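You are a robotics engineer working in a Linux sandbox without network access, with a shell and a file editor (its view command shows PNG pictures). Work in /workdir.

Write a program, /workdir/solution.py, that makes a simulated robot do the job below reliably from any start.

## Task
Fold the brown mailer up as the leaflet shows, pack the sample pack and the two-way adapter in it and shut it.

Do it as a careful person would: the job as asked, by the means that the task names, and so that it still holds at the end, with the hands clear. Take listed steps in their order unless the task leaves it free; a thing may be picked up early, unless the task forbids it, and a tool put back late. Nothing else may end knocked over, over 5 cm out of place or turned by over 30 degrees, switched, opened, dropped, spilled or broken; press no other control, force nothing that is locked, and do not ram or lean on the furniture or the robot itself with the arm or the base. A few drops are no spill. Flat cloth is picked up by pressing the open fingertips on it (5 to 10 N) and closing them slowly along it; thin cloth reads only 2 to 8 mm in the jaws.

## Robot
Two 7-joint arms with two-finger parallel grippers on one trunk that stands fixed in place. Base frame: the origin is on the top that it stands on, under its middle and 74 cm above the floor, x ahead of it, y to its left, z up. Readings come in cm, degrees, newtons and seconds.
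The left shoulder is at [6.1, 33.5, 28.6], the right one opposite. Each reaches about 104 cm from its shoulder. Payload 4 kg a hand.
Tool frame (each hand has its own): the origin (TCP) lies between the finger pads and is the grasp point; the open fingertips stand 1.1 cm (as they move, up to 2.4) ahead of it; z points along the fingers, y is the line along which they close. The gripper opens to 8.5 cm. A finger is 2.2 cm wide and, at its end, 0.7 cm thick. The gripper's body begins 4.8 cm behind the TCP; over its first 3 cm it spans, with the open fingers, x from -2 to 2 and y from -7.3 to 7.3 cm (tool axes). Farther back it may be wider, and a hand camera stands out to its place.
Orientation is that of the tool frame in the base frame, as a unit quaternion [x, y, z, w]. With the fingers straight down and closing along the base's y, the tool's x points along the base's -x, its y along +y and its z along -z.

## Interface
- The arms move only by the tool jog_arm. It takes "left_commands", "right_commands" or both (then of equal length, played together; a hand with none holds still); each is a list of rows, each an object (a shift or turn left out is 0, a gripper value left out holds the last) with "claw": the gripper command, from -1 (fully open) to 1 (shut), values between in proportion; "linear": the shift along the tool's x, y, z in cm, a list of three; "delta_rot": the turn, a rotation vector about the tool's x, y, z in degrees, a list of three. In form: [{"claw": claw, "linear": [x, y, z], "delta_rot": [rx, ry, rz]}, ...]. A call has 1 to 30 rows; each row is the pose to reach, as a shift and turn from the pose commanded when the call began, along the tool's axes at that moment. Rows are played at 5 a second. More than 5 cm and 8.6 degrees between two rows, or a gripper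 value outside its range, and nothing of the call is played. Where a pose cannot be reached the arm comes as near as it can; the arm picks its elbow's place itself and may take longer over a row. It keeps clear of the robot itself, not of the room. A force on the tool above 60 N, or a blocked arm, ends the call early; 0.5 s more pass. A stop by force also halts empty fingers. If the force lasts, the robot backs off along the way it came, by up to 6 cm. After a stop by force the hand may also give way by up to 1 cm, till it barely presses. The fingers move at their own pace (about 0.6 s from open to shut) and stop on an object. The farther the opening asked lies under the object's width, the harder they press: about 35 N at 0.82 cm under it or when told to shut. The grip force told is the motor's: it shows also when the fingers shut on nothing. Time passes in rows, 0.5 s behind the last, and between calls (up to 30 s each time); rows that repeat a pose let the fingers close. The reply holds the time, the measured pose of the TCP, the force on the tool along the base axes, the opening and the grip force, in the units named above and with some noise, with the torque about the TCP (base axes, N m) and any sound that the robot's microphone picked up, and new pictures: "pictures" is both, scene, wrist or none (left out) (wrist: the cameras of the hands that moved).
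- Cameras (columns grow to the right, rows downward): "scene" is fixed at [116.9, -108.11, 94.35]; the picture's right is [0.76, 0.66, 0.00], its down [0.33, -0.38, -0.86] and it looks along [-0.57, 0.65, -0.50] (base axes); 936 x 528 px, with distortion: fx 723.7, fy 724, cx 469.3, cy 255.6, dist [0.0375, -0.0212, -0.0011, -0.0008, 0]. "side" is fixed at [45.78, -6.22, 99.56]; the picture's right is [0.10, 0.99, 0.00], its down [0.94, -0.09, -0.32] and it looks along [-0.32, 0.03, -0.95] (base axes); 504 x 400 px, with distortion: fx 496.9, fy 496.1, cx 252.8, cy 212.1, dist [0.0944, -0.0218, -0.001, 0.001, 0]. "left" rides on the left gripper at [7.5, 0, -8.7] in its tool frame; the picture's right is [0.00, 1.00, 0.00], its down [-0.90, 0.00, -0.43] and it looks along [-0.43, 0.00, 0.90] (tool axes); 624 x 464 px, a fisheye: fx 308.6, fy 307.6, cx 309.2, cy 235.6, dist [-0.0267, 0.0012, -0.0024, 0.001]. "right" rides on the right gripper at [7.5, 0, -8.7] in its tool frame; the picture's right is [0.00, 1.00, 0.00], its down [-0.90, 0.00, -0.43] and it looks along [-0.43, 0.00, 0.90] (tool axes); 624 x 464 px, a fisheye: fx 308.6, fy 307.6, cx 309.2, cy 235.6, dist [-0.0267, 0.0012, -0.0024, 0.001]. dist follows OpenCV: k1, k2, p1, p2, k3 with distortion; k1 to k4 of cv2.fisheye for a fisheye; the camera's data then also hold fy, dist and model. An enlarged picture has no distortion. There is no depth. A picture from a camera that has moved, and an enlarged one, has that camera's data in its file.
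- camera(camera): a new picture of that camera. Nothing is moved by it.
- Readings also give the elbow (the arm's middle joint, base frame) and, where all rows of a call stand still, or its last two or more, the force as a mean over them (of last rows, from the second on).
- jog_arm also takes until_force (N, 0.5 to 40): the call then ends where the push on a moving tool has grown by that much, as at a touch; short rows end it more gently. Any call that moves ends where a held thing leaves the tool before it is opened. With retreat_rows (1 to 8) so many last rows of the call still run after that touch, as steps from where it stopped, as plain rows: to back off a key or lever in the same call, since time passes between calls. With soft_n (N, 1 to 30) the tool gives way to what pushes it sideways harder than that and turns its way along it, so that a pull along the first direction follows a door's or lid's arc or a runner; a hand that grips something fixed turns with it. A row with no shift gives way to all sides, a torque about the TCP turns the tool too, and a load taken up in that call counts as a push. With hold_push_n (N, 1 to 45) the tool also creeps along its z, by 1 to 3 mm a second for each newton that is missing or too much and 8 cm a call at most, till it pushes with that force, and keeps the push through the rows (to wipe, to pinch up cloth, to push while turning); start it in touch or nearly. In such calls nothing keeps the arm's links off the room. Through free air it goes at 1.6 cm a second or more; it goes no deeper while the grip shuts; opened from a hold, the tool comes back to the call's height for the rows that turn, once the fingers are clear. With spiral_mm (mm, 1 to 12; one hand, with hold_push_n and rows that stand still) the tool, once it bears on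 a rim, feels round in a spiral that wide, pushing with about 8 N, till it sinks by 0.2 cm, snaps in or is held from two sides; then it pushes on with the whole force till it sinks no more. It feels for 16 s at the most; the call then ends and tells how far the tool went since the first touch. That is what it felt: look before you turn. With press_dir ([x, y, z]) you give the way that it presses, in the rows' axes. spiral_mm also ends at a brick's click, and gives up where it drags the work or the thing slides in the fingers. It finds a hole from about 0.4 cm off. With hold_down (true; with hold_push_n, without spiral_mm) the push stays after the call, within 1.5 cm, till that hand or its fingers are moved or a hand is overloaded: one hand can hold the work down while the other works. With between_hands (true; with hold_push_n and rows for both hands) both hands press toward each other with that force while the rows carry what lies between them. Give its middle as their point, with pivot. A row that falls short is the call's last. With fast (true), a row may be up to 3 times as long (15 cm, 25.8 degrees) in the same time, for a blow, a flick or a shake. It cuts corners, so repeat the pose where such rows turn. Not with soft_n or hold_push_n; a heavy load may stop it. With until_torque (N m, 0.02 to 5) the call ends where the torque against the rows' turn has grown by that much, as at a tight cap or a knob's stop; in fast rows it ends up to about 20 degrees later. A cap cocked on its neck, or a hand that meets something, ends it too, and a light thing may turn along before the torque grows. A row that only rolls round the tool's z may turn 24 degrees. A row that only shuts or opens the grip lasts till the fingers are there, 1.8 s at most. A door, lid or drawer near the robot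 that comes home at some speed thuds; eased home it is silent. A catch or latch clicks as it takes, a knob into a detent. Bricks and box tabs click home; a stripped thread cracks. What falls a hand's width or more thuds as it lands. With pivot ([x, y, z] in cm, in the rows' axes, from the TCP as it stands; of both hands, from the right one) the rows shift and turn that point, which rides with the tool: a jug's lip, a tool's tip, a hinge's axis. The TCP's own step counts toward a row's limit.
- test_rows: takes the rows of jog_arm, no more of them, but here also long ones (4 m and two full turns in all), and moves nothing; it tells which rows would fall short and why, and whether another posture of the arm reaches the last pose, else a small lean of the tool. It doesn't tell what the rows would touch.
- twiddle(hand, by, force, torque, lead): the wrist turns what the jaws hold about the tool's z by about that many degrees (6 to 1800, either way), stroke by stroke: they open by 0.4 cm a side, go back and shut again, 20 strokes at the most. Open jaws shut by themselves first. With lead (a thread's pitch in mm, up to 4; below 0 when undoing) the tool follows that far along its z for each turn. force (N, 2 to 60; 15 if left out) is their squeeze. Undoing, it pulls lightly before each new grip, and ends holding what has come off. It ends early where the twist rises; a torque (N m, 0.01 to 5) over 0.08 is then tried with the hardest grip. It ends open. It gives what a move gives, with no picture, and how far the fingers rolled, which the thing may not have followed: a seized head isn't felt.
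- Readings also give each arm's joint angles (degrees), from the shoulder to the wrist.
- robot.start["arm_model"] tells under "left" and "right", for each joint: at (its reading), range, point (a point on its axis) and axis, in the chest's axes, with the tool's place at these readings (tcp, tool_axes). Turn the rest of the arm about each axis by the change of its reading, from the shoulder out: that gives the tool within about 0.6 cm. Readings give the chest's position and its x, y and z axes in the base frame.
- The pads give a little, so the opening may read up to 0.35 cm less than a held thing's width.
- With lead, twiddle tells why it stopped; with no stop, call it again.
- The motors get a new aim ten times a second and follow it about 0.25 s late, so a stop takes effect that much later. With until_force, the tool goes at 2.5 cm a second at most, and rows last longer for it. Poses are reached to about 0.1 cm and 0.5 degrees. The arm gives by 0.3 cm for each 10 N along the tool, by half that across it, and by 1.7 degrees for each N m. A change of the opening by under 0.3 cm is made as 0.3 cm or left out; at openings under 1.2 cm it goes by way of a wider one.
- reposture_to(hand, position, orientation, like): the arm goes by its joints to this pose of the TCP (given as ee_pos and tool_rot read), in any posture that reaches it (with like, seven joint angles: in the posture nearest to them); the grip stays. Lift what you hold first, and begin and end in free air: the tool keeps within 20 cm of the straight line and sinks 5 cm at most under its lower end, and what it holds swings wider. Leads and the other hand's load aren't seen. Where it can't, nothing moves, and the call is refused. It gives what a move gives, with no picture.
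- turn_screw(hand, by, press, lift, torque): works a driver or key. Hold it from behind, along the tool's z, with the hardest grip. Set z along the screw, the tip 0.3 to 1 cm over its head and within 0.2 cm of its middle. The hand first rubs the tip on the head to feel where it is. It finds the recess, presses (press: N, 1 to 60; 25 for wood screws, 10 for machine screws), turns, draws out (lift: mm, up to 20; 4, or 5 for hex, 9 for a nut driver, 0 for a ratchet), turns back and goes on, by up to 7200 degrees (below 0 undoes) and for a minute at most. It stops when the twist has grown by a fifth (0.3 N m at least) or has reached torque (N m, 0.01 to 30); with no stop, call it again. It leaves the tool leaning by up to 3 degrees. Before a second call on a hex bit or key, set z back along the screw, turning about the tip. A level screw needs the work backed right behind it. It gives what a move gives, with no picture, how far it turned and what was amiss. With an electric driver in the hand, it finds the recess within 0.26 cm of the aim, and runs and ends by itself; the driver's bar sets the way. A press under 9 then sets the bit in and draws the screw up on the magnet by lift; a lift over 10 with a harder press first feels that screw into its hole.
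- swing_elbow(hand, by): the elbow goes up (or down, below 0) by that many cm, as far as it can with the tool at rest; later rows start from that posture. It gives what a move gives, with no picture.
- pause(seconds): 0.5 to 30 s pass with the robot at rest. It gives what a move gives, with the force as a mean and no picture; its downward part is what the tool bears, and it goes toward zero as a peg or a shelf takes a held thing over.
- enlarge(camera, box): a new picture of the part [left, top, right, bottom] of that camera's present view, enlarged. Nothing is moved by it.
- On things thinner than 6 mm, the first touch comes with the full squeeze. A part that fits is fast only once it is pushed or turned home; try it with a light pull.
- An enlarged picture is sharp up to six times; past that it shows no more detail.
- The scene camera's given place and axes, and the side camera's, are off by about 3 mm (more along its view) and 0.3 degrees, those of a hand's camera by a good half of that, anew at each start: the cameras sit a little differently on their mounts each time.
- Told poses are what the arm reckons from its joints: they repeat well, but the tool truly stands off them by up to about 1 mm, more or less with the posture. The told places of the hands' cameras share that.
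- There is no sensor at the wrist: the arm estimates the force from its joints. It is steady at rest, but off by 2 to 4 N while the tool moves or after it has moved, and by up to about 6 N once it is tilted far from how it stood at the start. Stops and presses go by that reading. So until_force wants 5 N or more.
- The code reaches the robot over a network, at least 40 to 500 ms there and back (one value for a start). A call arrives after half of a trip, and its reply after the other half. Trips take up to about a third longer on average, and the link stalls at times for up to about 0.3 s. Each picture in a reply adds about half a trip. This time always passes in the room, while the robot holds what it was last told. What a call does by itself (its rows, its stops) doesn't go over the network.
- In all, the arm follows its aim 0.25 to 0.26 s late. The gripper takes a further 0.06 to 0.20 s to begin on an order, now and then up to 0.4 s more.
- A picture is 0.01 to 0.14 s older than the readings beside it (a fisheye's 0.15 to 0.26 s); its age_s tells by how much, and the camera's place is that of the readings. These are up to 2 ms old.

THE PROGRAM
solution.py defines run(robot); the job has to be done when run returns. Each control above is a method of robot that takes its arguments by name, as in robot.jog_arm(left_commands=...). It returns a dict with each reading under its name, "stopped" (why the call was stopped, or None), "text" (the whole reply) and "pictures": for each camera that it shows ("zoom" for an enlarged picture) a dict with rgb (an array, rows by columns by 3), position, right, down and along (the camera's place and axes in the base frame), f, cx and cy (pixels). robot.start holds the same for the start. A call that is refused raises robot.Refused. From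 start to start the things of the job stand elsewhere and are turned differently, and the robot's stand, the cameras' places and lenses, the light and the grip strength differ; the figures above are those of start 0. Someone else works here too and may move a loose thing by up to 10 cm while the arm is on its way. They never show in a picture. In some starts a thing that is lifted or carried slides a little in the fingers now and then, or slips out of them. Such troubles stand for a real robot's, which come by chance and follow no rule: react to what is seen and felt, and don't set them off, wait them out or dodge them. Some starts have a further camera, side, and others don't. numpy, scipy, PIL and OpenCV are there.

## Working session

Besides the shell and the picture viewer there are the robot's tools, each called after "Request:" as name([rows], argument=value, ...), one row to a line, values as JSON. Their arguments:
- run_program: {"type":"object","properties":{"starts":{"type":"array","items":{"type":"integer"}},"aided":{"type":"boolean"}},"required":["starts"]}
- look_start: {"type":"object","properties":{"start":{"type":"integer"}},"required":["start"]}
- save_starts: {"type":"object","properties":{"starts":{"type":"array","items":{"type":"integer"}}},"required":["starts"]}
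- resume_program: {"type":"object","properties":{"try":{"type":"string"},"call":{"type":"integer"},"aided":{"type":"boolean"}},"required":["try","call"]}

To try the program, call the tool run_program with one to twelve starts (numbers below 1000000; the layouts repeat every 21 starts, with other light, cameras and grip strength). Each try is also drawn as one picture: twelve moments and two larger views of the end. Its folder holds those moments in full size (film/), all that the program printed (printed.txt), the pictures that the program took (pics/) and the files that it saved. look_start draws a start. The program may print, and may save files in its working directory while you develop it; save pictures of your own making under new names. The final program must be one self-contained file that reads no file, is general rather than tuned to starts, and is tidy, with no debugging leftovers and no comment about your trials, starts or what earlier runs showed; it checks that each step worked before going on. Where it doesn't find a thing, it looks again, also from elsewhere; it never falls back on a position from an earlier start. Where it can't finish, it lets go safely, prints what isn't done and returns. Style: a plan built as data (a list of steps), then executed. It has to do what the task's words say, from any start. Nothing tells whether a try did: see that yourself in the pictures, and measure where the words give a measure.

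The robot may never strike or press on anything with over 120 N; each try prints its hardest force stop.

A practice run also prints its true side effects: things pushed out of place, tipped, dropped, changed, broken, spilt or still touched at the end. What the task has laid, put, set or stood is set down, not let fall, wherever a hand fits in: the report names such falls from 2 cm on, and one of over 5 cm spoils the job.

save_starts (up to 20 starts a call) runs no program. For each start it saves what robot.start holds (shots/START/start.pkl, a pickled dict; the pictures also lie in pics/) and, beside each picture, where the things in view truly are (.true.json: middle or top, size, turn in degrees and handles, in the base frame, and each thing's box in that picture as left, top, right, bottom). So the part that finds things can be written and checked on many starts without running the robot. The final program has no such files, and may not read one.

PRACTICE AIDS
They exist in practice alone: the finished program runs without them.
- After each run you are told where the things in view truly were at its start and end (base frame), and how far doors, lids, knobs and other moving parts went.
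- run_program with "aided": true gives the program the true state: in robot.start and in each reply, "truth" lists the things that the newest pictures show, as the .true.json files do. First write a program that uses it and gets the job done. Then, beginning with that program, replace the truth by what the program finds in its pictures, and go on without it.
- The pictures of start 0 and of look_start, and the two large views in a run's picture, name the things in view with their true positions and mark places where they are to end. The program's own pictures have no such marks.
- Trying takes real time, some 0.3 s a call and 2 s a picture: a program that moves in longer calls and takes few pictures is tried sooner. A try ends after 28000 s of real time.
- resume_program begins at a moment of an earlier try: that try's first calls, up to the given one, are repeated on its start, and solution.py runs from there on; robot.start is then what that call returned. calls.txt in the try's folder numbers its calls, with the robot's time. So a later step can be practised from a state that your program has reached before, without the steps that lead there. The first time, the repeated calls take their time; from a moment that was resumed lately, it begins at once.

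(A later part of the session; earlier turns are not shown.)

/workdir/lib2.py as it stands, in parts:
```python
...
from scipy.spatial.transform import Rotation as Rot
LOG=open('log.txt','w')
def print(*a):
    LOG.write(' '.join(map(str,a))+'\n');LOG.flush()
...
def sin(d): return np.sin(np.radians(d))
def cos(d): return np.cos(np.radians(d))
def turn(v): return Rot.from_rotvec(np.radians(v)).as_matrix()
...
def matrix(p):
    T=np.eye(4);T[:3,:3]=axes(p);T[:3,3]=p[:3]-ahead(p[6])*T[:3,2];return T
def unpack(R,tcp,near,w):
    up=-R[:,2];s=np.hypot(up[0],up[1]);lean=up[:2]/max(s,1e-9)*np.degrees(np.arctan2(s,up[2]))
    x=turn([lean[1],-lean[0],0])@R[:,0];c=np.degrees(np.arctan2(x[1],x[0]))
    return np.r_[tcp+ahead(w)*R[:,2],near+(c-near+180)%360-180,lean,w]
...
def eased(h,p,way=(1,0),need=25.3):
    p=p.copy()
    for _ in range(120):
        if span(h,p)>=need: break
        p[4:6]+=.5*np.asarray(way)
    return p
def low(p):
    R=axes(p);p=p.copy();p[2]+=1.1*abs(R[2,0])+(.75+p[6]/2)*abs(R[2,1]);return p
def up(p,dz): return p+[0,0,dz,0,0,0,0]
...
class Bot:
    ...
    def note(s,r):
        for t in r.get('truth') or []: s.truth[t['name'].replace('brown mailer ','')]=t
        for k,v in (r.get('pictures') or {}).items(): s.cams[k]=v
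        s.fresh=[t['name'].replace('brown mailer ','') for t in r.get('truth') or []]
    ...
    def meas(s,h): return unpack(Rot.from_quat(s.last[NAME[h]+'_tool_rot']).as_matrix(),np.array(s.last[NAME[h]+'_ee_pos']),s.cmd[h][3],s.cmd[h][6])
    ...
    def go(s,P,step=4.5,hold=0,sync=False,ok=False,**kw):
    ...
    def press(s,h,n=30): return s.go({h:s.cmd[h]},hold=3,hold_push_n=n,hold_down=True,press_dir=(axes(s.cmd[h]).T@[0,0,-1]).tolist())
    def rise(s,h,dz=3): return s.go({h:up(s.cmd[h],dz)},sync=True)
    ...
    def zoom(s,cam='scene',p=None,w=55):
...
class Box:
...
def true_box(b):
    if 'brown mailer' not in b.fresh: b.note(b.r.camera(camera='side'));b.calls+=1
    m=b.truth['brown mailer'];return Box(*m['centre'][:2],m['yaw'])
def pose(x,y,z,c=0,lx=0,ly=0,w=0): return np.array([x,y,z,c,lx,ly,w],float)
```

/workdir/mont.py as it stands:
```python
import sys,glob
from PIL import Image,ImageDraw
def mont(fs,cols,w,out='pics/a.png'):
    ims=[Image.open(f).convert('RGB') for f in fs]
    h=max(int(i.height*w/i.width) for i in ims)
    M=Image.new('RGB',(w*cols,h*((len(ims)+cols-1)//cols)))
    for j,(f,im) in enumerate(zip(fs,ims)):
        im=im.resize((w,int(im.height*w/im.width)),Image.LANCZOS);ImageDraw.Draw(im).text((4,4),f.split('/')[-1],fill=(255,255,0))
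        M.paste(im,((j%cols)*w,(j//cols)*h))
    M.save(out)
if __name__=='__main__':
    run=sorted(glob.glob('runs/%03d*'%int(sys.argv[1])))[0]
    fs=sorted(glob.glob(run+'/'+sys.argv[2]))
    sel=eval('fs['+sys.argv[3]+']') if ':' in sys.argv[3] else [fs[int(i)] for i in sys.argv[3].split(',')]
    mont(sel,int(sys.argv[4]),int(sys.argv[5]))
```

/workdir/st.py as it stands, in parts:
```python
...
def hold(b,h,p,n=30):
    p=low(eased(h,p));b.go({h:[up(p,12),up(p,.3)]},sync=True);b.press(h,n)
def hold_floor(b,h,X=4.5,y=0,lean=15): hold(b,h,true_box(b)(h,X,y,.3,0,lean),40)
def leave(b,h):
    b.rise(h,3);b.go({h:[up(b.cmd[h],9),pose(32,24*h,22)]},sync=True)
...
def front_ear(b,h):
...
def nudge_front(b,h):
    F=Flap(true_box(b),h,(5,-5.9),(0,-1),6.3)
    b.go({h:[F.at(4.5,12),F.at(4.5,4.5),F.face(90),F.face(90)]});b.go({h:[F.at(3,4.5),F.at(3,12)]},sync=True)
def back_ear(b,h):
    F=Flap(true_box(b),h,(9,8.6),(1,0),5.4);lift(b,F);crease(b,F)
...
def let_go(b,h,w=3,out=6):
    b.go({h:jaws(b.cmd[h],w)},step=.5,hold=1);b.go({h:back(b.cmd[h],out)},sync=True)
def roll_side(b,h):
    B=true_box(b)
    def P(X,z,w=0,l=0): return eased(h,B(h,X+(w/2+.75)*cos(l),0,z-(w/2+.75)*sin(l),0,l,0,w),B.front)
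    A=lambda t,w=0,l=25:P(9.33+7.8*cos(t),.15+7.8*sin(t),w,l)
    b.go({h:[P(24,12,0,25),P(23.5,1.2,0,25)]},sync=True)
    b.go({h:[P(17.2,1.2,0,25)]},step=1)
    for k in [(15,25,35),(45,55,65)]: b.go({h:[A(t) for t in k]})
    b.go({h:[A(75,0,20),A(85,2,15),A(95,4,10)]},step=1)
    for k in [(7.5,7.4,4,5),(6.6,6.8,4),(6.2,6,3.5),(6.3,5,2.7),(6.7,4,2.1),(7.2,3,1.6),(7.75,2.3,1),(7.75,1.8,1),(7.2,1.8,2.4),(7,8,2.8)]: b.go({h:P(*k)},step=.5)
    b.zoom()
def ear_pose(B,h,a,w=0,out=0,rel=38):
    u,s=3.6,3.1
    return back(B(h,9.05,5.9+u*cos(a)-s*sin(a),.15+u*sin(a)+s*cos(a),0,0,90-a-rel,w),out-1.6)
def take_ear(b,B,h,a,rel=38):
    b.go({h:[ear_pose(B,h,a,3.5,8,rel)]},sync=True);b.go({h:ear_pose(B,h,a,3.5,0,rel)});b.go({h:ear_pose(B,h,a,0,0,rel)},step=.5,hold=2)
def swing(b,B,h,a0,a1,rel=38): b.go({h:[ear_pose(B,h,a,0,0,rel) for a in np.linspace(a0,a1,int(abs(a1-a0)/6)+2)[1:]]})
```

```bash
cd /workdir && cat runs/021*/log.txt
```

```text
#1 t208 run bw=86 b@[35.9, 0.0, 0.2] 94/0 lbe=90 lfe=90 liw=122 low=90 lwt=50 rbe=90 rfe=82 s@[0.7, -21.6, 1.0] -39/0 t@[13.0, 21.1, 1.0] 81/0
#2 t210 run b@[35.4, -0.3, 0.2] 91/0 liw=124 lwt=45 rbe=87
#3 t212 run R e(0.1 0.0 0.5) F(-2 -1 12) w2.0 fw=83 liw=114 lwt=57
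[9.  1.  1.8] 90.2 57.2 114.1 tab 7.79 0.40
#4 t213 run R e(0.1 0.0 0.5) F(-3 -0 11) w1.9 riw=26
[9.1 1.  1.8] 90.0 56.7 115.5 tab 7.89 0.40
#5 t214 run R e(0.1 0.1 0.5) F(-3 0 11) w1.9 liw=116
[9.17 1.   1.8 ] 89.9 56.7 115.8 tab 7.92 0.40
#6 t215 run R e(0.1 0.1 0.5) F(-2 2 12) w1.9 
[9.24 1.   1.8 ] 89.9 56.7 115.9 tab 7.94 0.39
#7 t216 run R e(0.1 0.2 0.5) F(-2 2 12) w1.8 
[9.31 1.   1.8 ] 89.9 56.8 116.0 tab 7.96 0.39
#8 t217 run R e(0.1 0.2 0.5) F(-3 4 10) w1.8 
[9.38 1.   1.8 ] 89.9 56.9 116.1 tab 7.98 0.39
#9 t218 run R e(0.1 0.3 0.5) F(-3 4 12) w1.8 
[9.45 1.   1.8 ] 89.9 57.0 116.1 tab 7.99 0.38
#10 t219 run R e(0.1 0.3 0.5) F(-2 6 12) w1.8 
[9.52 1.   1.8 ] 89.9 57.2 116.1 tab 8.01 0.38
#11 t220 run R e(0.1 0.4 0.5) F(-3 7 10) w1.8 
[9.59 1.   1.8 ] 89.9 57.3 116.1 tab 8.02 0.38
#12 t221 run R e(0.1 0.4 0.5) F(-2 9 11) w1.8 
[9.66 1.   1.8 ] 89.9 57.4 116.0 tab 8.02 0.38
#13 t222 run R e(0.1 0.5 0.5) F(-2 8 11) w1.8 
[9.73 1.   1.8 ] 89.9 57.5 116.0 tab 8.03 0.37
#14 t223 run R e(0.1 0.5 0.5) F(-1 11 8) w1.8 
[9.8 1.  1.8] 90.0 57.6 116.1 tab 8.05 0.37
#15 t224 run R e(0.1 0.1 0.5) F(-2 1 10) w1.8 
[9.3 1.  1.8] 89.9 58.5 115.2 tab 8.05 0.36
#16 t225 run liw=119 lwt=54
[9.3 2.  1.8] 90.1 53.8 119.3 tab 8.01 0.41
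#17 t227 run liw=110 lwt=45
[8.6 3.  3. ] 88.8 45.1 109.9 tab 6.14 1.12
  Z#19 bw=86 lbe=89 lfe=89 liw=110 low=89 lwt=45 rbe=86 rfe=82
```

```bash
cd /workdir && python3 mont.py 20 'pics/*zoom.png' 0:1 1 800; cat > m.py <<'E'
def run(robot):
    b=Bot(robot);b.cmd[-1][6]=0;b.cmd[1][6]=0
    B=true_box(b);h=-1
    P=lambda X,z,w,l=28:B(h,X,3*l/28,z,0,0,-l,w)
    b.go({h:P(9,2.6,1.8,0)},step=.5,hold=1);b.go({h:P(9,2.4,1.8)},step=.5)
    for k in [(8.9,z,1.8) for z in (1.4,1,.6,.3,0)]+[(8.9,0,1.4),(8.9,0,1.1),(8.9,0,.8),(8.9,2,1.8),(8.6,3,3)]:
        b.go({h:P(*k)},step=.5,hold=2);t=b.truth;u,v,w=[t['left '+n]['now'] for n in ('outer wall','wall top','inner wall')]
        print(np.round(k,2),u,v,w,'tab %.2f %.2f'%(9.33+6.3*cos(u)+.67*cos(u+v)+6.48*cos(u+v+w),.15+6.3*sin(u)+.67*sin(u+v)+6.48*sin(u+v+w)))
        if k==(8.9,0,1.8): b.zoom(p=P(9,4,0)[:3],w=25);b.note(b.r.camera(camera='right'))
    b.zoom()
E
cat lib2.py st.py m.py > solution.py
```

```text
(no output)
```

Request:
resume_program(try="017_start13", call=110, aided=true)

```text
start 13: the program ran to its end; ended at 227 s after 18 calls; force stops 0; side effects: mailer right back ear is still touched; mailer left inner is still touched; picture: runs/022_start13/film.png
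truly, at the start (base frame, cm): brown mailer middle [23.5, -3.8, 0.2], turned 87.0 degrees; sample pack middle [0.7, -21.6, 1.0], turned -39.0 degrees; brown mailer inside top [23.1, -3.8, 0.3], turned 87.0 degrees; two-way adapter middle [13.0, 21.1, 1.0], turned 81.0 degrees; brown mailer right front ear middle [32.9, 7.3, 0.2], turned to -0.0 degrees (shut 90.0, open 0.0); brown mailer left front ear middle [31.8, -15.9, 0.2], turned to -0.0 degrees (shut 90.0, open 0.0); brown mailer right inner wall middle [24.4, 15.6, 0.2], turned to 0.0 degrees (shut 90.0, open 0.0); brown mailer right wall top middle [24.3, 12.1, 0.2], turned to 0.0 degrees (shut 90.0, open 0.0); brown mailer right outer wall middle [24.1, 8.7, 0.2], turned to -0.0 degrees (shut 90.0, open 0.0); brown mailer front wall middle [32.5, -4.3, 0.2], turned to 0.0 degrees (shut 90.0, open 0.0); brown mailer left inner wall middle [22.5, -23.2, 0.2], turned to 0.0 degrees (shut 90.0, open 0.0); brown mailer left wall top middle [22.7, -19.8, 0.2], turned to 0.0 degrees (shut 90.0, open 0.0); brown mailer left outer wall middle [22.8, -16.3, 0.2], turned to -0.0 degrees (shut 90.0, open 0.0); brown mailer right back ear middle [15.1, 8.2, 0.2], turned to 0.0 degrees (shut 90.0, open 0.0); brown mailer back wall middle [14.4, -3.4, 0.2], turned to -0.0 degrees (shut 90.0, open 0.0); brown mailer left back ear middle [14.0, -15.0, 0.2], turned to 0.0 degrees (shut 90.0, open 0.0)
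truly, at the end (base frame, cm): brown mailer middle [35.3, -0.4, 0.2], turned 90.0 degrees; sample pack middle [0.7, -21.6, 1.0], turned -39.0 degrees; brown mailer inside top [34.9, -0.4, 0.3], turned 90.0 degrees; two-way adapter middle [13.0, 21.1, 1.0], turned 81.0 degrees; brown mailer left inner wall middle [35.3, -8.1, 4.1], turned to 109.3 degrees (shut 90.0, open 0.0); brown mailer right back ear middle [31.8, 8.8, 3.3], turned to 86.2 degrees (shut 90.0, open 0.0); brown mailer left wall top middle [35.3, -9.6, 6.7], turned to 47.2 degrees (shut 90.0, open 0.0); brown mailer left outer wall middle [35.3, -9.8, 3.3], turned to 88.9 degrees (shut 90.0, open 0.0); brown mailer left back ear middle [31.8, -9.4, 3.3], turned to 89.4 degrees (shut 90.0, open 0.0); brown mailer left front ear middle [39.0, -9.4, 3.5], turned to 89.3 degrees (shut 90.0, open 0.0); brown mailer right outer wall middle [35.2, 12.1, 0.2], turned to 0.8 degrees (shut 90.0, open 0.0); brown mailer right front ear middle [39.0, 9.0, 3.5], turned to 82.1 degrees (shut 90.0, open 0.0); brown mailer right wall top middle [35.2, 15.6, 0.3], turned to 1.1 degrees (shut 90.0, open 0.0); brown mailer right lid wing middle [28.6, 10.1, 12.2], turned to 0.0 degrees (shut 90.0, open 0.0); brown mailer left lid wing middle [28.7, -10.9, 12.2], turned to 0.1 degrees (shut 90.0, open 0.0); brown mailer back wall middle [29.2, -0.4, 3.3], turned to 86.4 degrees (shut 90.0, open 0.0)
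truly, parts that move: brown mailer right front ear turns from 90 (shut) to 0 (open) degrees: -0 at the start, -0 to 82.1 on the way, 82.1 at the end; brown mailer left front ear turns from 90 (shut) to 0 (open) degrees: -0 at the start, -0 to 90.5 on the way, 89.3 at the end; brown mailer right inner wall turns from 90 (shut) to 0 (open) degrees: 0 at the start, 0 to 26.4 on the way, 26.4 at the end; brown mailer right wall top turns from 90 (shut) to 0 (open) degrees: 0 at the start, 0 to 1.1 on the way, 1.1 at the end; brown mailer right outer wall turns from 90 (shut) to 0 (open) degrees: -0 at the start, -0 to 1.1 on the way, 0.8 at the end; brown mailer front wall turns from 90 (shut) to 0 (open) degrees: 0 at the start, 0 to 0 on the way, 0 at the end; brown mailer left inner wall turns from 90 (shut) to 0 (open) degrees: 0 at the start, 0 to 124.1 on the way, 109.3 at the end; brown mailer left wall top turns from 90 (shut) to 0 (open) degrees: 0 at the start, 0 to 59.3 on the way, 47.2 at the end
```

```bash
cd /workdir && cat runs/022*/log.txt; ls runs/022*/pics runs/022*/film; python3 -c "
import glob,mont
r=glob.glob('runs/022*')[0]
mont.mont(sorted(glob.glob(r+'/pics/*zoom.png'))[:1]+sorted(glob.glob(r+'/pics/*right.png'))[-1:],2,640)"
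```

```text
#1 t208 run bw=86 b@[35.9, 0.0, 0.2] 94/0 lbe=90 lfe=90 liw=122 low=90 lwt=50 rbe=90 rfe=82 s@[0.7, -21.6, 1.0] -39/0 t@[13.0, 21.1, 1.0] 81/0
#2 t210 run b@[35.2, -0.5, 0.2] 89/0 liw=124 lwt=43 rbe=85
#3 t212 run lwt=46 riw=26
[8.9 1.4 1.8] 90.4 46.5 123.8 tab 7.75 0.51
#4 t214 run R e(0.2 -0.1 0.4) F(-2 -6 7) w1.9 
[8.9 1.  1.8] 90.4 48.0 122.9 tab 7.80 0.49
#5 t215 run lwt=49 stopped in row 3 (right hand): the held thing left the tool; the commanded pose is now the measured one
[8.9 0.6 1.8] 90.4 49.0 122.7 tab 7.89 0.47
#6 t216 run R e(0.3 -0.1 0.7) F(-2 -7 16) w1.9 liw=121 lwt=51
[8.9 0.3 1.8] 90.4 51.1 120.9 tab 7.90 0.44
#7 t218 run R e(0.3 -0.2 0.9) F(-3 -6 23) w2.0 liw=118 lwt=54
[8.9 0.  1.8] 90.4 54.1 117.9 tab 7.88 0.42
  Z#9 bw=86 lbe=91 lfe=90 liw=118 low=90 lwt=54 rbe=86 rfe=82 riw=26
#11 t220 run R e(0.3 -0.2 0.9) F(-4 -7 22) w1.7 liw=121
[8.9 0.  1.4] 90.4 52.9 121.3 tab 8.14 0.40
#12 t221 run R e(0.3 -0.3 0.9) F(-4 -10 23) w1.3 liw=120 lwt=58
[8.9 0.  1.1] 90.4 57.6 119.6 tab 8.45 0.33
#13 t223 run R e(0.3 -0.4 0.8) F(-4 -10 23) w1.2 lwt=59
[8.9 0.  0.8] 90.4 59.3 119.8 tab 8.65 0.31
#14 t225 run lwt=51
[8.9 2.  1.8] 90.3 51.0 119.6 tab 7.75 0.47
#15 t226 run liw=109 lwt=47
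[8.6 3.  3. ] 88.9 47.2 109.3 tab 6.27 1.02
  Z#16 bw=86 lbe=89 lfe=89 liw=109 low=89 lwt=47 rbe=86 rfe=82
runs/022_start13/film:
00_206s.png
01_206s.png
02_217s.png
03_217s.png
04_217s.png
05_217s.png
06_218s.png
07_218s.png
08_218s.png
09_218s.png
10_227s.png
11_227s.png

runs/022_start13/pics:
143_side.json
143_side.png
152_scene.json
152_scene.png
153_zoom.json
153_zoom.png
154_side.json
154_side.png
155_right.json
155_right.png
161_zoom.json
161_zoom.png
162_side.json
162_side.png
```

View /workdir/pics/a.png

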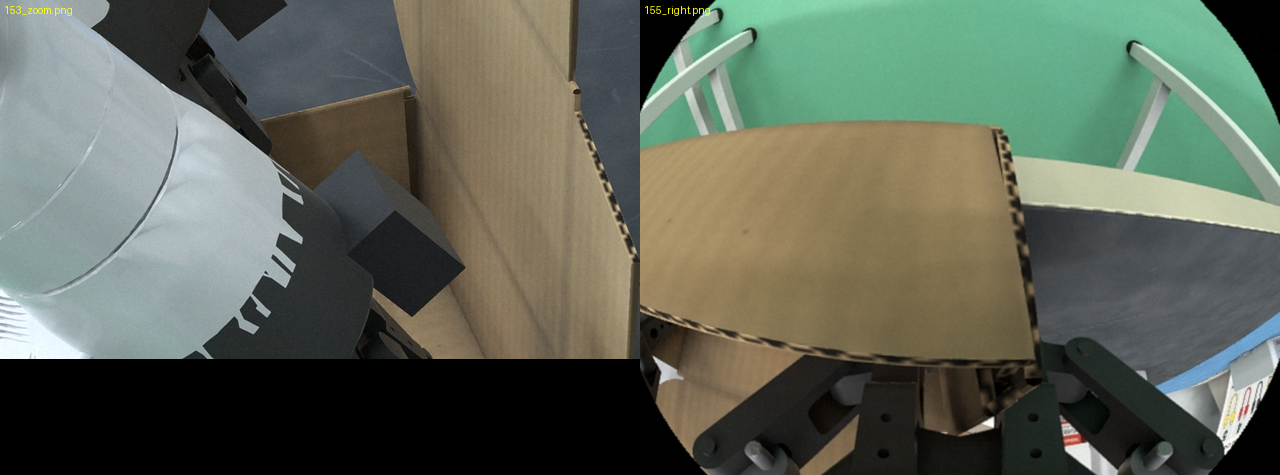

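```bash
cd /workdir
cat >> lib2.py <<'E'
def spun(p,point,v):
    T=matrix(p);R=turn(v);return unpack(R@T[:3,:3],point+R@(T[:3,3]-point),p[3],p[6])
E
python3 - <<'E'
s=open('st.py').read()
a=s.index('def roll_side');b=s.index('def ear_pose')
s=s[:a]+'''def tab(b,h):
    u,v,w=[b.truth[('left ','right ')[h>0]+n]['now'] for n in ('outer wall','wall top','inner wall')]
    print('   tab %.2f %.2f'%(9.33+6.3*cos(u)+.67*cos(u+v)+6.48*cos(u+v+w),.15+6.3*sin(u)+.67*sin(u+v)+6.48*sin(u+v+w)))
def roll_side(b,h,y=1.5,f=12):
    B=true_box(b)
    def P(X,z,w=0,l=0): return low(eased(h,B(h,X+(w/2+.75)*cos(l),y,z-(w/2+.75)*sin(l),0,0,-f,w),B.front))+B(h,0,0,0,0,l)-B(h,0,0,0)
    A=lambda t,r,l:P(9.33+r*cos(t),.15+r*sin(t),0,l)
    T=lambda t,r,w,l=0:P(9.33+r*cos(t),6.45+r*sin(t),w,l)
    flat=b.cmd[-h].copy();tilt=[spun(flat,B(-h,9.33,0,0)[:3],-h*t*np.r_[B.front,0]*-1) for t in (2,4,6.5)]
    b.go({h:[P(25,12,0,45),P(24,1.3,0,45)]},sync=True)
    b.go({-h:tilt},hold=1);b.go({h:P(20.9,1.3,0,45)},step=1);b.zoom()
    b.go({-h:tilt[1::-1]+[flat],h:[A(8,11.6,45),A(11,11.6,45),A(14,11.6,45)]});b.press(-h,12)
    for k in [[(24,11.6,45),(35,11.5,45),(45,11.2,45)],[(55,10.7,42),(65,10.2,36),(75,9.8,30)],[(83,9.6,25),(89,9.6,20)]]: b.go({h:[A(*t) for t in k]},step=1.2)
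    for k in [[(100,3.3,0,15),(115,3.3,0,12)],[(130,3.3,1.5,9),(150,3.3,3,6)],[(170,3.3,4.3,3),(188,3.5,4.5)]]: b.go({h:[T(*t) for t in k]},step=.6)
    for k in [(5.7,4.8,3.7),(5.7,3.7,3.3),(6.2,2.8,2.7),(6.9,2.3,1.9),(7.4,2.1,1.35),(7.8,2.1,.9),(7.2,2.1,2.4)]: b.go({h:P(*k)},step=.5,hold=1);tab(b,h)
    b.zoom()
'''+s[b:]
open('st.py','w').write(s)
E
cat runs/015*/solution.py | tail -8
cat > m.py <<'E'
def run(robot):
    b=Bot(robot);b.cmd[1][6]=0;b.cmd[-1][6]=0
    front_ear(b,1);back_ear(b,1);b.go({1:up(b.cmd[1],6)});leave(b,-1);hold_floor(b,1,3.5,2,10)
    front_ear(b,-1);nudge_front(b,-1);back_ear(b,-1);b.go({-1:up(b.cmd[-1],6)})
    B=true_box(b);take_ear(b,B,-1,0,75);b.rise(1,3);b.go({1:[up(b.cmd[1],10),pose(32,14,20)]},sync=True);swing(b,B,-1,0,52,75)
    take_ear(b,B,1,52);let_go(b,-1,3,8);b.go({-1:pose(35,-24,22)},sync=True);swing(b,B,1,52,86);b.zoom();roll_side(b,-1)
E
cat lib2.py st.py m.py > solution.py
python3 - <<'E'
exec(open('/workdir/lib2.py').read().replace("LOG=open('log.txt','w')","").replace("def print(*a):","def pr(*a):"))
B=Box(35,0,90);h=-1
p=B(h,22,0,0);print(p, spun(p,B(-h,9.33,0,0)[:3],-h*6.5*np.r_[B.front,0]*-1))
E
```

```text
    b.zoom()
    for k in [(5.3,3.3,4.2),(6.3,2.6,3),(7.3,2.3,2),(9,2.3,0)]: b.go({h:P(*k)},step=.7)
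    b.zoom()
def run(robot):
    b=Bot(robot)
    front_ear(b,1);back_ear(b,1);side_lift(b,1);home(b,1);leave(b,-1)
    hold_floor(b,1,y=1);front_ear(b,-1);nudge_front(b,-1);back_ear(b,-1);side_lift(b,-1)
    raise_back(b,-1);b.zoom()
[ 35. -22.   0.   0.   0.   0.   0.] [ 3.50000000e+01 -2.17986062e+01  3.54665669e+00  0.00000000e+00
  3.98010210e-16  6.50000000e+00  0.00000000e+00]
```

Request:
resume_program(try="014_start13", call=21, aided=true)

```text
start 13: the program ran to its end; ended at 198 s after 74 calls; force stops 0; side effects: mailer right back ear is still touched; mailer left inner is still touched; picture: runs/023_start13/film.png
truly, at the start (base frame, cm): brown mailer middle [23.5, -3.8, 0.2], turned 87.0 degrees; sample pack middle [0.7, -21.6, 1.0], turned -39.0 degrees; brown mailer inside top [23.1, -3.8, 0.3], turned 87.0 degrees; two-way adapter middle [13.0, 21.1, 1.0], turned 81.0 degrees; brown mailer right front ear middle [32.9, 7.3, 0.2], turned to -0.0 degrees (shut 90.0, open 0.0); brown mailer left front ear middle [31.8, -15.9, 0.2], turned to -0.0 degrees (shut 90.0, open 0.0); brown mailer right inner wall middle [24.4, 15.6, 0.2], turned to 0.0 degrees (shut 90.0, open 0.0); brown mailer right wall top middle [24.3, 12.1, 0.2], turned to 0.0 degrees (shut 90.0, open 0.0); brown mailer right outer wall middle [24.1, 8.7, 0.2], turned to -0.0 degrees (shut 90.0, open 0.0); brown mailer front wall middle [32.5, -4.3, 0.2], turned to 0.0 degrees (shut 90.0, open 0.0); brown mailer left inner wall middle [22.5, -23.2, 0.2], turned to 0.0 degrees (shut 90.0, open 0.0); brown mailer left wall top middle [22.7, -19.8, 0.2], turned to 0.0 degrees (shut 90.0, open 0.0); brown mailer left outer wall middle [22.8, -16.3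, 0.2], turned to -0.0 degrees (shut 90.0, open 0.0); brown mailer right back ear middle [15.1, 8.2, 0.2], turned to 0.0 degrees (shut 90.0, open 0.0); brown mailer back wall middle [14.4, -3.4, 0.2], turned to -0.0 degrees (shut 90.0, open 0.0); brown mailer left back ear middle [14.0, -15.0, 0.2], turned to 0.0 degrees (shut 90.0, open 0.0)
truly, at the end (base frame, cm): brown mailer middle [36.9, 0.2, 0.2], turned 91.0 degrees; sample pack middle [0.7, -21.6, 1.0], turned -39.0 degrees; brown mailer inside top [36.5, 0.2, 0.3], turned 91.0 degrees; two-way adapter middle [13.0, 21.1, 1.0], turned 81.0 degrees; brown mailer right back ear middle [31.6, 9.1, 4.1], turned to 90.3 degrees (shut 90.0, open 0.0); brown mailer left outer wall middle [37.0, -9.3, 3.3], turned to 86.5 degrees (shut 90.0, open 0.0); brown mailer left wall top middle [37.0, -9.4, 6.8], turned to 29.2 degrees (shut 90.0, open 0.0); brown mailer left inner wall middle [36.9, -6.3, 6.1], turned to 81.9 degrees (shut 90.0, open 0.0); brown mailer left back ear middle [31.8, -9.0, 4.1], turned to 87.5 degrees (shut 90.0, open 0.0); brown mailer left front ear middle [40.8, -8.8, 3.6], turned to 88.7 degrees (shut 90.0, open 0.0); brown mailer right outer wall middle [36.7, 12.7, 0.2], turned to 0.8 degrees (shut 90.0, open 0.0); brown mailer right front ear middle [40.6, 9.6, 3.6], turned to 82.9 degrees (shut 90.0, open 0.0); brown mailer right wall top middle [36.7, 16.2, 0.2], turned to 0.0 degrees (shut 90.0, open 0.0); brown mailer back wall middle [29.4, 0.1, 2.9], turned to 60.0 degrees (shut 90.0, open 0.0); brown mailer right lid wing middle [24.7, 10.6, 10.6], turned to 0.0 degrees (shut 90.0, open 0.0); brown mailer front wall middle [43.3, 0.3, 3.2], turned to 79.9 degrees (shut 90.0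, open 0.0)
truly, parts that move: brown mailer right front ear turns from 90 (shut) to 0 (open) degrees: -0 at the start, -6.1 to 145.5 on the way, 82.9 at the end; brown mailer left front ear turns from 90 (shut) to 0 (open) degrees: -0 at the start, -6.1 to 145.8 on the way, 88.7 at the end; brown mailer right inner wall turns from 90 (shut) to 0 (open) degrees: 0 at the start, 0 to 0 on the way, -0 at the end; brown mailer right wall top turns from 90 (shut) to 0 (open) degrees: 0 at the start, 0 to 0 on the way, 0 at the end; brown mailer right outer wall turns from 90 (shut) to 0 (open) degrees: -0 at the start, -0 to 5.9 on the way, 0.8 at the end; brown mailer front wall turns from 90 (shut) to 0 (open) degrees: 0 at the start, 0 to 91 on the way, 79.9 at the end; brown mailer left inner wall turns from 90 (shut) to 0 (open) degrees: 0 at the start, 0 to 86.3 on the way, 81.9 at the end; brown mailer left wall top turns from 90 (shut) to 0 (open) degrees: 0 at the start, 0 to 37.8 on the way, 29.2 at the end
```

```bash
cd /workdir && cat runs/023*/log.txt | grep -v -E 'lift|crease|front_ear'
```

```text
#27 t114 nudge_front fw=90
#28 t115 nudge_front fw=83
#39 t142 take_ear R e(0.0 0.0 -0.0) F(0 -0 -1) w0.3 lbe=90
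#42 t148 swing R e(-0.0 0.0 0.2) F(-2 -0 2) w0.3 bw=19 b@[36.4, 0.2, 0.3] 90/7
#45 t152 take_ear L e(0.0 -0.0 0.0) F(0 -1 -0) w0.3 rbe=90
#46 t154 let_go lbe=85
#49 t159 swing L e(0.0 0.0 0.1) F(-1 0 6) w0.3 bw=58 b@[36.7, 0.2, 0.2] 90/0
  Z#51 bw=58 fw=81 lbe=85 lfe=83 rbe=90 rfe=83
#54 t163 roll_side L e(0.0 -0.0 0.1) F(-1 -0 4) w0.3 b@[36.7, 0.2, 1.1] 90/6 row=6
  Z#56 bw=59 fw=81 rbe=89 rfe=83 row=6
#58 t166 roll_side L e(0.0 0.0 0.1) F(-1 1 5) w0.3 b@[36.7, 0.2, 0.3] 90/1 liw=6 low=13 lwt=7 row=1
#59 t168 press L e(0.0 0.0 0.1) F(-1 2 12) w0.3 
#60 t170 roll_side low=40
#61 t171 roll_side lfe=86 liw=5 low=73 lwt=6
#62 t172 roll_side lbe=88 lfe=89 low=87
#63 t174 roll_side lbe=95 lfe=105 liw=9 low=93 lwt=11
#64 t176 roll_side lbe=101 lfe=115 liw=13 lwt=38
#65 t178 roll_side R e(-0.0 0.2 0.2) F(-4 1 6) w4.9 lbe=89 lfe=88 liw=60 low=84 lwt=36
#66 t179 roll_side R e(0.1 0.1 0.4) F(-2 -1 9) w4.4 lbe=92 low=86
   tab 2.87 6.87
#67 t181 roll_side R e(0.0 0.1 0.4) F(-2 -2 8) w4.6 lbe=95 liw=58 low=89
   tab 2.60 6.73
#68 t182 roll_side R e(0.1 0.4 0.8) F(-2 -0 7) w4.7 liw=67 lwt=30 stopped in row 4 (right hand): the held thing left the tool; the commanded pose is now the measured one
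   tab 2.58 6.29
#69 t184 roll_side R e(0.1 0.6 0.9) F(-1 1 7) w5.1 lfe=90 liw=69 stopped in row 3 (right hand): the held thing left the tool; the commanded pose is now the measured one
   tab 2.58 6.12
#70 t186 roll_side R e(-0.1 0.0 0.1) F(-4 -1 10) w6.7 liw=86 low=90 lwt=18
   tab 2.79 5.45
#71 t187 roll_side R e(-0.1 0.1 0.0) F(-4 -0 8) w6.9 lbe=93 lwt=20
   tab 2.85 5.38
#72 t198 roll_side R e(-0.1 0.0 -0.1) F(-3 1 6) w6.6 lbe=88 liw=82 low=86 lwt=29
   tab 3.25 5.08
  Z#73 bw=60 fw=80 lbe=88 lfe=89 liw=82 low=86 lwt=29 rbe=90 rfe=83
```

```bash
cd /workdir && ls runs/023*/film; grep -n -A22 'def raise_back' runs/015*/solution.py | head -14; tail -12 runs/015*/log.txt; sed -n '55,66p' runs/023*/calls.txt
```

```text
00_50s.png
01_64s.png
02_76s.png
03_86s.png
04_97s.png
05_112s.png
06_124s.png
07_142s.png
08_159s.png
09_159s.png
10_178s.png
11_198s.png
158:def raise_back(b,h):
159-    B=true_box(b)
160-    def G(a,w=.12,out=0):
161-        lean=15-a*.5;u,s=3.6,3.4
162-        p=B(h,9.05,5.9+u*cos(a)-s*sin(a),.15+u*sin(a)+s*cos(a),0,0,lean,w);return back(p,out-1.3)
163-    b.go({h:[up(G(0,4,5),6),G(0,4,5)]},sync=True);b.go({h:G(0,4)});r=b.go({h:G(0)},step=.5,hold=5);print(r['right_grasp_force'])
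164-    for a in (15,30,45,60,75,90): r=b.go({h:[G(t) for t in np.linspace(a-10,a,3)]});print(r['right_grasp_force'],r['right_wrist_torque'])
165-def roll_side(b,h):
166-    B=true_box(b);F=Flap(B,h,(16.3,0),(1,0),6.15)
167-    def P(X,z,w): return low(eased(h,B(h,X+(w/2+.37 if w else 0),0,z,0,0,0,w),B.front))
168-    def Q(t1,t2,t3,w,d=4.4):
169-        a=t1+t2+t3;X=9.33+6.3*cos(t1)+.67*cos(t1+t2)+d*cos(a);z=.15+6.3*sin(t1)+.67*sin(t1+t2)+d*sin(a)
170-        return P(X+.15*sin(a)+(.75 if not w else .37)*np.clip((180-a)/30,-1,1),z-.15*cos(a),w)
171-    b.go({h:[F.at(7.5,12),F.at(7.5,.8)]},sync=True)
17.1 [-0.08, 0.52, -0.15]
#50 t167 raise_back R e(-0.4 -0.3 -0.3) F(-5 -5 -8) w0.3 bw=16
17.3 [-0.1, 0.08, 0.02]
#51 t168 raise_back R e(-0.6 -0.4 -0.3) F(-9 -7 -6) w0.4 bw=24 b@[35.6, -0.1, 0.2] 93/0
18.0 [0.08, 0.41, 0.33]
#52 t169 raise_back R e(-0.9 -0.5 0.0) F(-15 -10 5) w0.4 bw=33
18.6 [-0.13, 0.43, 0.45]
#53 t170 raise_back R e(-0.8 -0.4 0.6) F(-12 -10 14) w0.4 bw=48
17.6 [0.15, 0.59, 0.25]
#54 t172 raise_back R e(-0.3 -0.4 0.9) F(-8 -11 20) w0.4 bw=66 rbe=80
17.0 [-0.11, 0.41, 0.24]
  Z#56 bw=66 fw=83 lbe=88 lfe=84 liw=27 rbe=80 rfe=82
55 134.7 s pause
56 136.4 s jog_arm
57 137.4 s jog_arm
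58 138.9 s jog_arm
59 139.9 s jog_arm
60 142.2 s jog_arm
61 143.0 s jog_arm
62 145.0 s jog_arm
63 147.6 s jog_arm
64 148.9 s jog_arm
65 149.9 s jog_arm
66 152.4 s jog_arm
```

```bash
cd /workdir && cat > m.py <<'E'
def run(robot):
    b=Bot(robot);b.cmd[1][6]=0;b.cmd[-1][6]=0
    B=true_box(b);print(B.x,B.y,B.yaw)
    for a in range(0,52,9):
        swing(b,B,-1,a,a+9,75);m=b.truth['brown mailer'];print(a+9,b.truth['back wall']['now'],m['centre'],m['tilt'],b.last['right_wrist_torque'],b.last['right_grasp_force'],np.round(b.meas(-1)[3:6],1))
        if a==18: b.zoom(p=[18,0,4],w=50)
    b.zoom(p=[22,0,4],w=50)
E
cat lib2.py st.py m.py > solution.py
```

```text
(no output)
```

Request:
resume_program(try="023_start13", call=62, aided=true)

```text
start 13: the program ran to its end; ended at 152 s after 11 calls; force stops 0; side effects: mailer left back ear is still touched; picture: runs/024_start13/film.png
truly, at the start (base frame, cm): brown mailer middle [23.5, -3.8, 0.2], turned 87.0 degrees; sample pack middle [0.7, -21.6, 1.0], turned -39.0 degrees; brown mailer inside top [23.1, -3.8, 0.3], turned 87.0 degrees; two-way adapter middle [13.0, 21.1, 1.0], turned 81.0 degrees; brown mailer right front ear middle [32.9, 7.3, 0.2], turned to -0.0 degrees (shut 90.0, open 0.0); brown mailer left front ear middle [31.8, -15.9, 0.2], turned to -0.0 degrees (shut 90.0, open 0.0); brown mailer right inner wall middle [24.4, 15.6, 0.2], turned to 0.0 degrees (shut 90.0, open 0.0); brown mailer right wall top middle [24.3, 12.1, 0.2], turned to 0.0 degrees (shut 90.0, open 0.0); brown mailer right outer wall middle [24.1, 8.7, 0.2], turned to -0.0 degrees (shut 90.0, open 0.0); brown mailer front wall middle [32.5, -4.3, 0.2], turned to 0.0 degrees (shut 90.0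, open 0.0); brown mailer left inner wall middle [22.5, -23.2, 0.2], turned to 0.0 degrees (shut 90.0, open 0.0); brown mailer left wall top middle [22.7, -19.8, 0.2], turned to 0.0 degrees (shut 90.0, open 0.0); brown mailer left outer wall middle [22.8, -16.3, 0.2], turned to -0.0 degrees (shut 90.0, open 0.0); brown mailer right back ear middle [15.1, 8.2, 0.2], turned to 0.0 degrees (shut 90.0, open 0.0); brown mailer back wall middle [14.4, -3.4, 0.2], turned to -0.0 degrees (shut 90.0, open 0.0); brown mailer left back ear middle [14.0, -15.0, 0.2], turned to 0.0 degrees (shut 90.0, open 0.0)
truly, at the end (base frame, cm): brown mailer middle [36.2, 0.1, 0.3], turned 90.0 degrees; sample pack middle [0.7, -21.6, 1.0], turned -39.0 degrees; brown mailer inside top [35.8, 0.1, 0.5], turned 90.0 degrees; two-way adapter middle [13.0, 21.1, 1.0], turned 81.0 degrees; brown mailer left back ear middle [29.3, -9.0, 4.7], turned to 89.7 degrees (shut 90.0, open 0.0); brown mailer left outer wall middle [36.3, -12.4, 0.3], turned to 0.1 degrees (shut 90.0, open 0.0); brown mailer back wall middle [27.7, 0.0, 2.5], turned to 27.3 degrees (shut 90.0, open 0.0); brown mailer left lid wing middle [20.1, -10.6, 7.3], turned to 0.2 degrees (shut 90.0, open 0.0); brown mailer left front ear middle [40.3, -9.2, 3.3], turned to 83.3 degrees (shut 90.0, open 0.0); brown mailer left wall top middle [36.3, -15.9, 0.3], turned to -0.0 degrees (shut 90.0, open 0.0); brown mailer left inner wall middle [36.3, -19.4, 0.3], turned to -0.0 degrees (shut 90.0, open 0.0); brown mailer lid middle [20.1, 0.0, 7.2], turned to -0.8 degrees (shut 90.0, open 0.0); brown mailer front wall middle [42.8, 0.1, 2.8], turned to 81.6 degrees (shut 90.0, open 0.0); brown mailer right back ear middle [29.2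, 9.3, 4.7], turned to 83.9 degrees (shut 90.0, open 0.0); brown mailer right lid wing middle [20.0, 10.5, 7.3], turned to 0.0 degrees (shut 90.0, open 0.0); brown mailer tuck flap middle [12.9, -0.1, 11.7], turned to -0.0 degrees (shut 90.0, open 0.0)
truly, parts that move: brown mailer right front ear turns from 90 (shut) to 0 (open) degrees: -0 at the start, -6.1 to 145.5 on the way, 83 at the end; brown mailer left front ear turns from 90 (shut) to 0 (open) degrees: -0 at the start, -6.1 to 145.8 on the way, 83.3 at the end; brown mailer right inner wall turns from 90 (shut) to 0 (open) degrees: 0 at the start, 0 to 0 on the way, -0 at the end; brown mailer right wall top turns from 90 (shut) to 0 (open) degrees: 0 at the start, 0 to 0 on the way, -0 at the end; brown mailer right outer wall turns from 90 (shut) to 0 (open) degrees: -0 at the start, -0 to 0.1 on the way, 0.1 at the end; brown mailer front wall turns from 90 (shut) to 0 (open) degrees: 0 at the start, 0 to 91 on the way, 81.6 at the end; brown mailer left inner wall turns from 90 (shut) to 0 (open) degrees: 0 at the start, 0 to 0 on the way, -0 at the end; brown mailer left wall top turns from 90 (shut) to 0 (open) degrees: 0 at the start, 0 to 0 on the way, -0 at the end
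```

```bash
cd /workdir && cat runs/024*/log.txt; python3 mont.py 24 'pics/*zoom.png' 0: 2 640
```

```text
35.0 0.1 90.0
#1 t146 swing R e(0.0 -0.0 0.1) F(-1 -1 2) w0.3 bw=8 b@[35.0, 0.0, 0.2] 90/1 fw=82 lbe=90 lfe=84 rbe=84 rfe=83 s@[0.7, -21.6, 1.0] -39/0 t@[13.0, 21.1, 1.0] 81/0
9 8.0 [35.0, 0.0, 0.2] 1 [0.02, -0.09, -0.1] 16.7 [-0.1 -6.4 -0.2]
#2 t147 swing R e(0.0 0.0 0.1) F(-1 -1 3) w0.3 bw=14
18 14.1 [35.2, 0.0, 0.2] 2 [0.15, -0.19, -0.07] 17.4 [-0.1  2.6 -0.1]
#3 t148 swing R e(0.0 0.0 0.2) F(-0 -2 2) w0.3 bw=16 b@[35.4, 0.1, 0.3] 90/4
27 15.7 [35.4, 0.1, 0.3] 4 [0.13, -0.12, -0.03] 17.1 [-0.1 11.9 -0.5]
  Z#5 bw=16 fw=82 lbe=90 lfe=83 rbe=84 rfe=83
#7 t150 swing R e(0.0 0.0 0.1) F(-1 -2 4) w0.3 b@[35.8, 0.1, 0.3] 90/5
36 17.0 [35.8, 0.1, 0.3] 5 [0.1, -0.17, -0.11] 16.7 [ 0.1 20.8 -0.1]
#8 t151 swing R e(0.0 -0.0 0.1) F(-1 -0 4) w0.3 bw=20 b@[36.1, 0.1, 0.3] 90/6
45 20.0 [36.1, 0.1, 0.3] 6 [-0.08, -0.2, -0.09] 16.9 [-0.1 29.8 -0.4]
#9 t152 swing R e(-0.0 -0.0 0.2) F(-2 0 4) w0.3 bw=27
54 27.3 [36.2, 0.1, 0.3] 5 [0.05, -0.4, -0.02] 17.3 [ 0.1 38.9 -0.2]
  Z#10 bw=27 fw=82 lbe=90 lfe=83 rbe=84
```

View /workdir/pics/a.png

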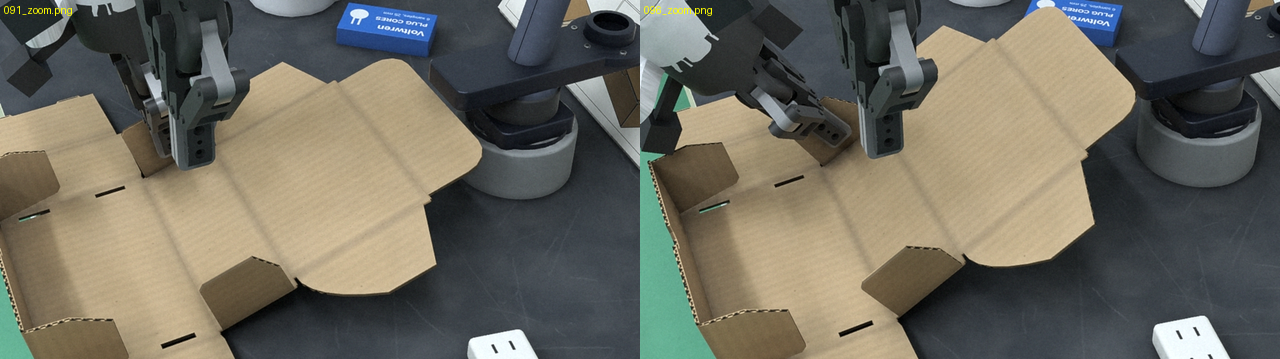

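```bash
cd /workdir
cat > m.py <<'E'
def run(robot):
    b=Bot(robot);b.cmd[1][6]=0;b.cmd[-1][6]=0
    B=true_box(b);b.cmd[1]=b.meas(1);swing(b,B,-1,0,52,75);b.rise(1,3);b.go({1:[up(b.cmd[1],10)]},sync=True)
    take_ear(b,B,1,52);let_go(b,-1,3,8);hold(b,-1,B(-1,3.5,-1,.3,0,10,-8),25);swing(b,B,1,52,87);b.rise(-1,3);b.go({-1:[up(b.cmd[-1],10)]},sync=True);b.zoom();roll_side(b,-1)
E
cat lib2.py st.py m.py > solution.py
```

```text
(no output)
```

Request:
resume_program(try="023_start13", call=60, aided=true)

```text
start 13: the program ran to its end; ended at 191 s after 38 calls; force stops 0; side effects: mailer right back ear is still touched; mailer left inner is still touched; picture: runs/025_start13/film.png
truly, at the start (base frame, cm): brown mailer middle [23.5, -3.8, 0.2], turned 87.0 degrees; sample pack middle [0.7, -21.6, 1.0], turned -39.0 degrees; brown mailer inside top [23.1, -3.8, 0.3], turned 87.0 degrees; two-way adapter middle [13.0, 21.1, 1.0], turned 81.0 degrees; brown mailer right front ear middle [32.9, 7.3, 0.2], turned to -0.0 degrees (shut 90.0, open 0.0); brown mailer left front ear middle [31.8, -15.9, 0.2], turned to -0.0 degrees (shut 90.0, open 0.0); brown mailer right inner wall middle [24.4, 15.6, 0.2], turned to 0.0 degrees (shut 90.0, open 0.0); brown mailer right wall top middle [24.3, 12.1, 0.2], turned to 0.0 degrees (shut 90.0, open 0.0); brown mailer right outer wall middle [24.1, 8.7, 0.2], turned to -0.0 degrees (shut 90.0, open 0.0); brown mailer front wall middle [32.5, -4.3, 0.2], turned to 0.0 degrees (shut 90.0, open 0.0); brown mailer left inner wall middle [22.5, -23.2, 0.2], turned to 0.0 degrees (shut 90.0, open 0.0); brown mailer left wall top middle [22.7, -19.8, 0.2], turned to 0.0 degrees (shut 90.0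, open 0.0); brown mailer left outer wall middle [22.8, -16.3, 0.2], turned to -0.0 degrees (shut 90.0, open 0.0); brown mailer right back ear middle [15.1, 8.2, 0.2], turned to 0.0 degrees (shut 90.0, open 0.0); brown mailer back wall middle [14.4, -3.4, 0.2], turned to -0.0 degrees (shut 90.0, open 0.0); brown mailer left back ear middle [14.0, -15.0, 0.2], turned to 0.0 degrees (shut 90.0, open 0.0)
truly, at the end (base frame, cm): brown mailer middle [35.2, 0.1, 0.2], turned 90.0 degrees; sample pack middle [0.7, -21.6, 1.0], turned -39.0 degrees; brown mailer inside top [34.8, 0.1, 0.3], turned 90.0 degrees; two-way adapter middle [13.0, 21.1, 1.0], turned 81.0 degrees; brown mailer right back ear middle [31.6, 9.1, 3.4], turned to 90.7 degrees (shut 90.0, open 0.0); brown mailer left inner wall middle [35.3, -8.1, 3.7], turned to 106.8 degrees (shut 90.0, open 0.0); brown mailer left outer wall middle [35.3, -9.2, 3.3], turned to 89.4 degrees (shut 90.0, open 0.0); brown mailer left wall top middle [35.3, -9.0, 6.6], turned to 62.7 degrees (shut 90.0, open 0.0); brown mailer left back ear middle [31.7, -8.9, 3.4], turned to 89.4 degrees (shut 90.0, open 0.0); brown mailer left front ear middle [39.0, -8.9, 3.5], turned to 89.4 degrees (shut 90.0, open 0.0); brown mailer right outer wall middle [35.2, 12.6, 0.2], turned to 0.8 degrees (shut 90.0, open 0.0); brown mailer right front ear middle [38.9, 9.4, 3.5], turned to 83.0 degrees (shut 90.0, open 0.0); brown mailer right wall top middle [35.2, 16.1, 0.2], turned to -0.0 degrees (shut 90.0, open 0.0); brown mailer right lid wing middle [28.0, 10.6, 12.2], turned to 0.0 degrees (shut 90.0, open 0.0); brown mailer left lid wing middle [28.1, -10.4, 12.2], turned to 0.2 degrees (shut 90.0, open 0.0); brown mailer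 back wall middle [29.0, 0.1, 3.3], turned to 84.0 degrees (shut 90.0, open 0.0)
truly, parts that move: brown mailer right front ear turns from 90 (shut) to 0 (open) degrees: -0 at the start, -6.1 to 145.5 on the way, 83 at the end; brown mailer left front ear turns from 90 (shut) to 0 (open) degrees: -0 at the start, -6.1 to 145.8 on the way, 89.4 at the end; brown mailer right inner wall turns from 90 (shut) to 0 (open) degrees: 0 at the start, 0 to 0 on the way, -0 at the end; brown mailer right wall top turns from 90 (shut) to 0 (open) degrees: 0 at the start, 0 to 0 on the way, -0 at the end; brown mailer right outer wall turns from 90 (shut) to 0 (open) degrees: -0 at the start, -0 to 6 on the way, 0.8 at the end; brown mailer front wall turns from 90 (shut) to 0 (open) degrees: 0 at the start, 0 to 91 on the way, 82.3 at the end; brown mailer left inner wall turns from 90 (shut) to 0 (open) degrees: 0 at the start, 0 to 114.3 on the way, 106.8 at the end; brown mailer left wall top turns from 90 (shut) to 0 (open) degrees: 0 at the start, 0 to 71.6 on the way, 62.7 at the end
```

```bash
cd /workdir && cat runs/025*/log.txt
```

```text
#1 t145 swing R e(-0.1 0.1 0.0) F(-3 1 -2) w0.3 bw=51 b@[35.0, 0.0, 0.2] 90/0 fw=83 lbe=90 lfe=84 rbe=84 rfe=83 s@[0.7, -21.6, 1.0] -39/0 t@[13.0, 21.1, 1.0] 81/0
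#6 t151 take_ear L e(-0.1 0.0 0.0) F(-0 -1 -0) w0.3 rbe=90
#7 t153 let_go lbe=85
#10 t158 press lfe=80
#11 t159 swing L e(-0.1 0.1 0.1) F(-2 2 3) w0.3 bw=83
  Z#15 bw=84 fw=82 lfe=79 rbe=91 rfe=83
#18 t166 roll_side L e(-0.1 0.0 0.1) F(-2 0 5) w0.3 b@[35.2, 0.2, 1.1] 90/6 row=6
  Z#20 bw=84 fw=82 rbe=90 rfe=83 row=6
#22 t169 roll_side L e(-0.0 0.1 0.1) F(-1 1 5) w0.3 b@[35.2, 0.1, 0.3] 90/1 liw=6 low=13 lwt=7 row=1
#23 t171 press L e(-0.0 0.0 0.1) F(-2 2 12) w0.3 
#24 t173 roll_side low=41
#25 t174 roll_side lbe=87 lfe=85 liw=5 low=73 lwt=6
#26 t176 roll_side lbe=89 lfe=89 low=87
#27 t177 roll_side lbe=91 lfe=90 liw=12 low=90 lwt=14
#28 t179 roll_side lbe=101 lfe=96 lwt=44
#29 t180 roll_side R e(0.0 0.1 0.2) F(-1 -1 5) w4.3 lbe=94 liw=31 lwt=72
#30 t182 roll_side R e(-0.0 0.1 0.3) F(-2 0 5) w3.9 lbe=90 liw=57
   tab 3.54 2.71
#31 t183 roll_side R e(-0.0 0.1 0.3) F(-0 0 8) w3.6 lfe=92 liw=83 lwt=68
   tab 5.62 1.02
#32 t184 roll_side lfe=90 liw=88 lwt=67 stopped in row 4 (right hand): the held thing left the tool; the commanded pose is now the measured one
   tab 6.00 0.89
#33 t186 roll_side liw=103 lwt=65
   tab 7.36 0.42
#34 t188 roll_side R e(-0.0 -0.1 0.1) F(-2 -2 4) w1.4 liw=108
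   tab 8.04 0.29
#35 t189 roll_side liw=114
   tab 8.70 0.25
#36 t190 roll_side liw=107 lwt=63
   tab 7.56 0.40
  Z#37 bw=84 lbe=89 lfe=89 liw=107 low=89 lwt=63 rbe=91 rfe=83
```

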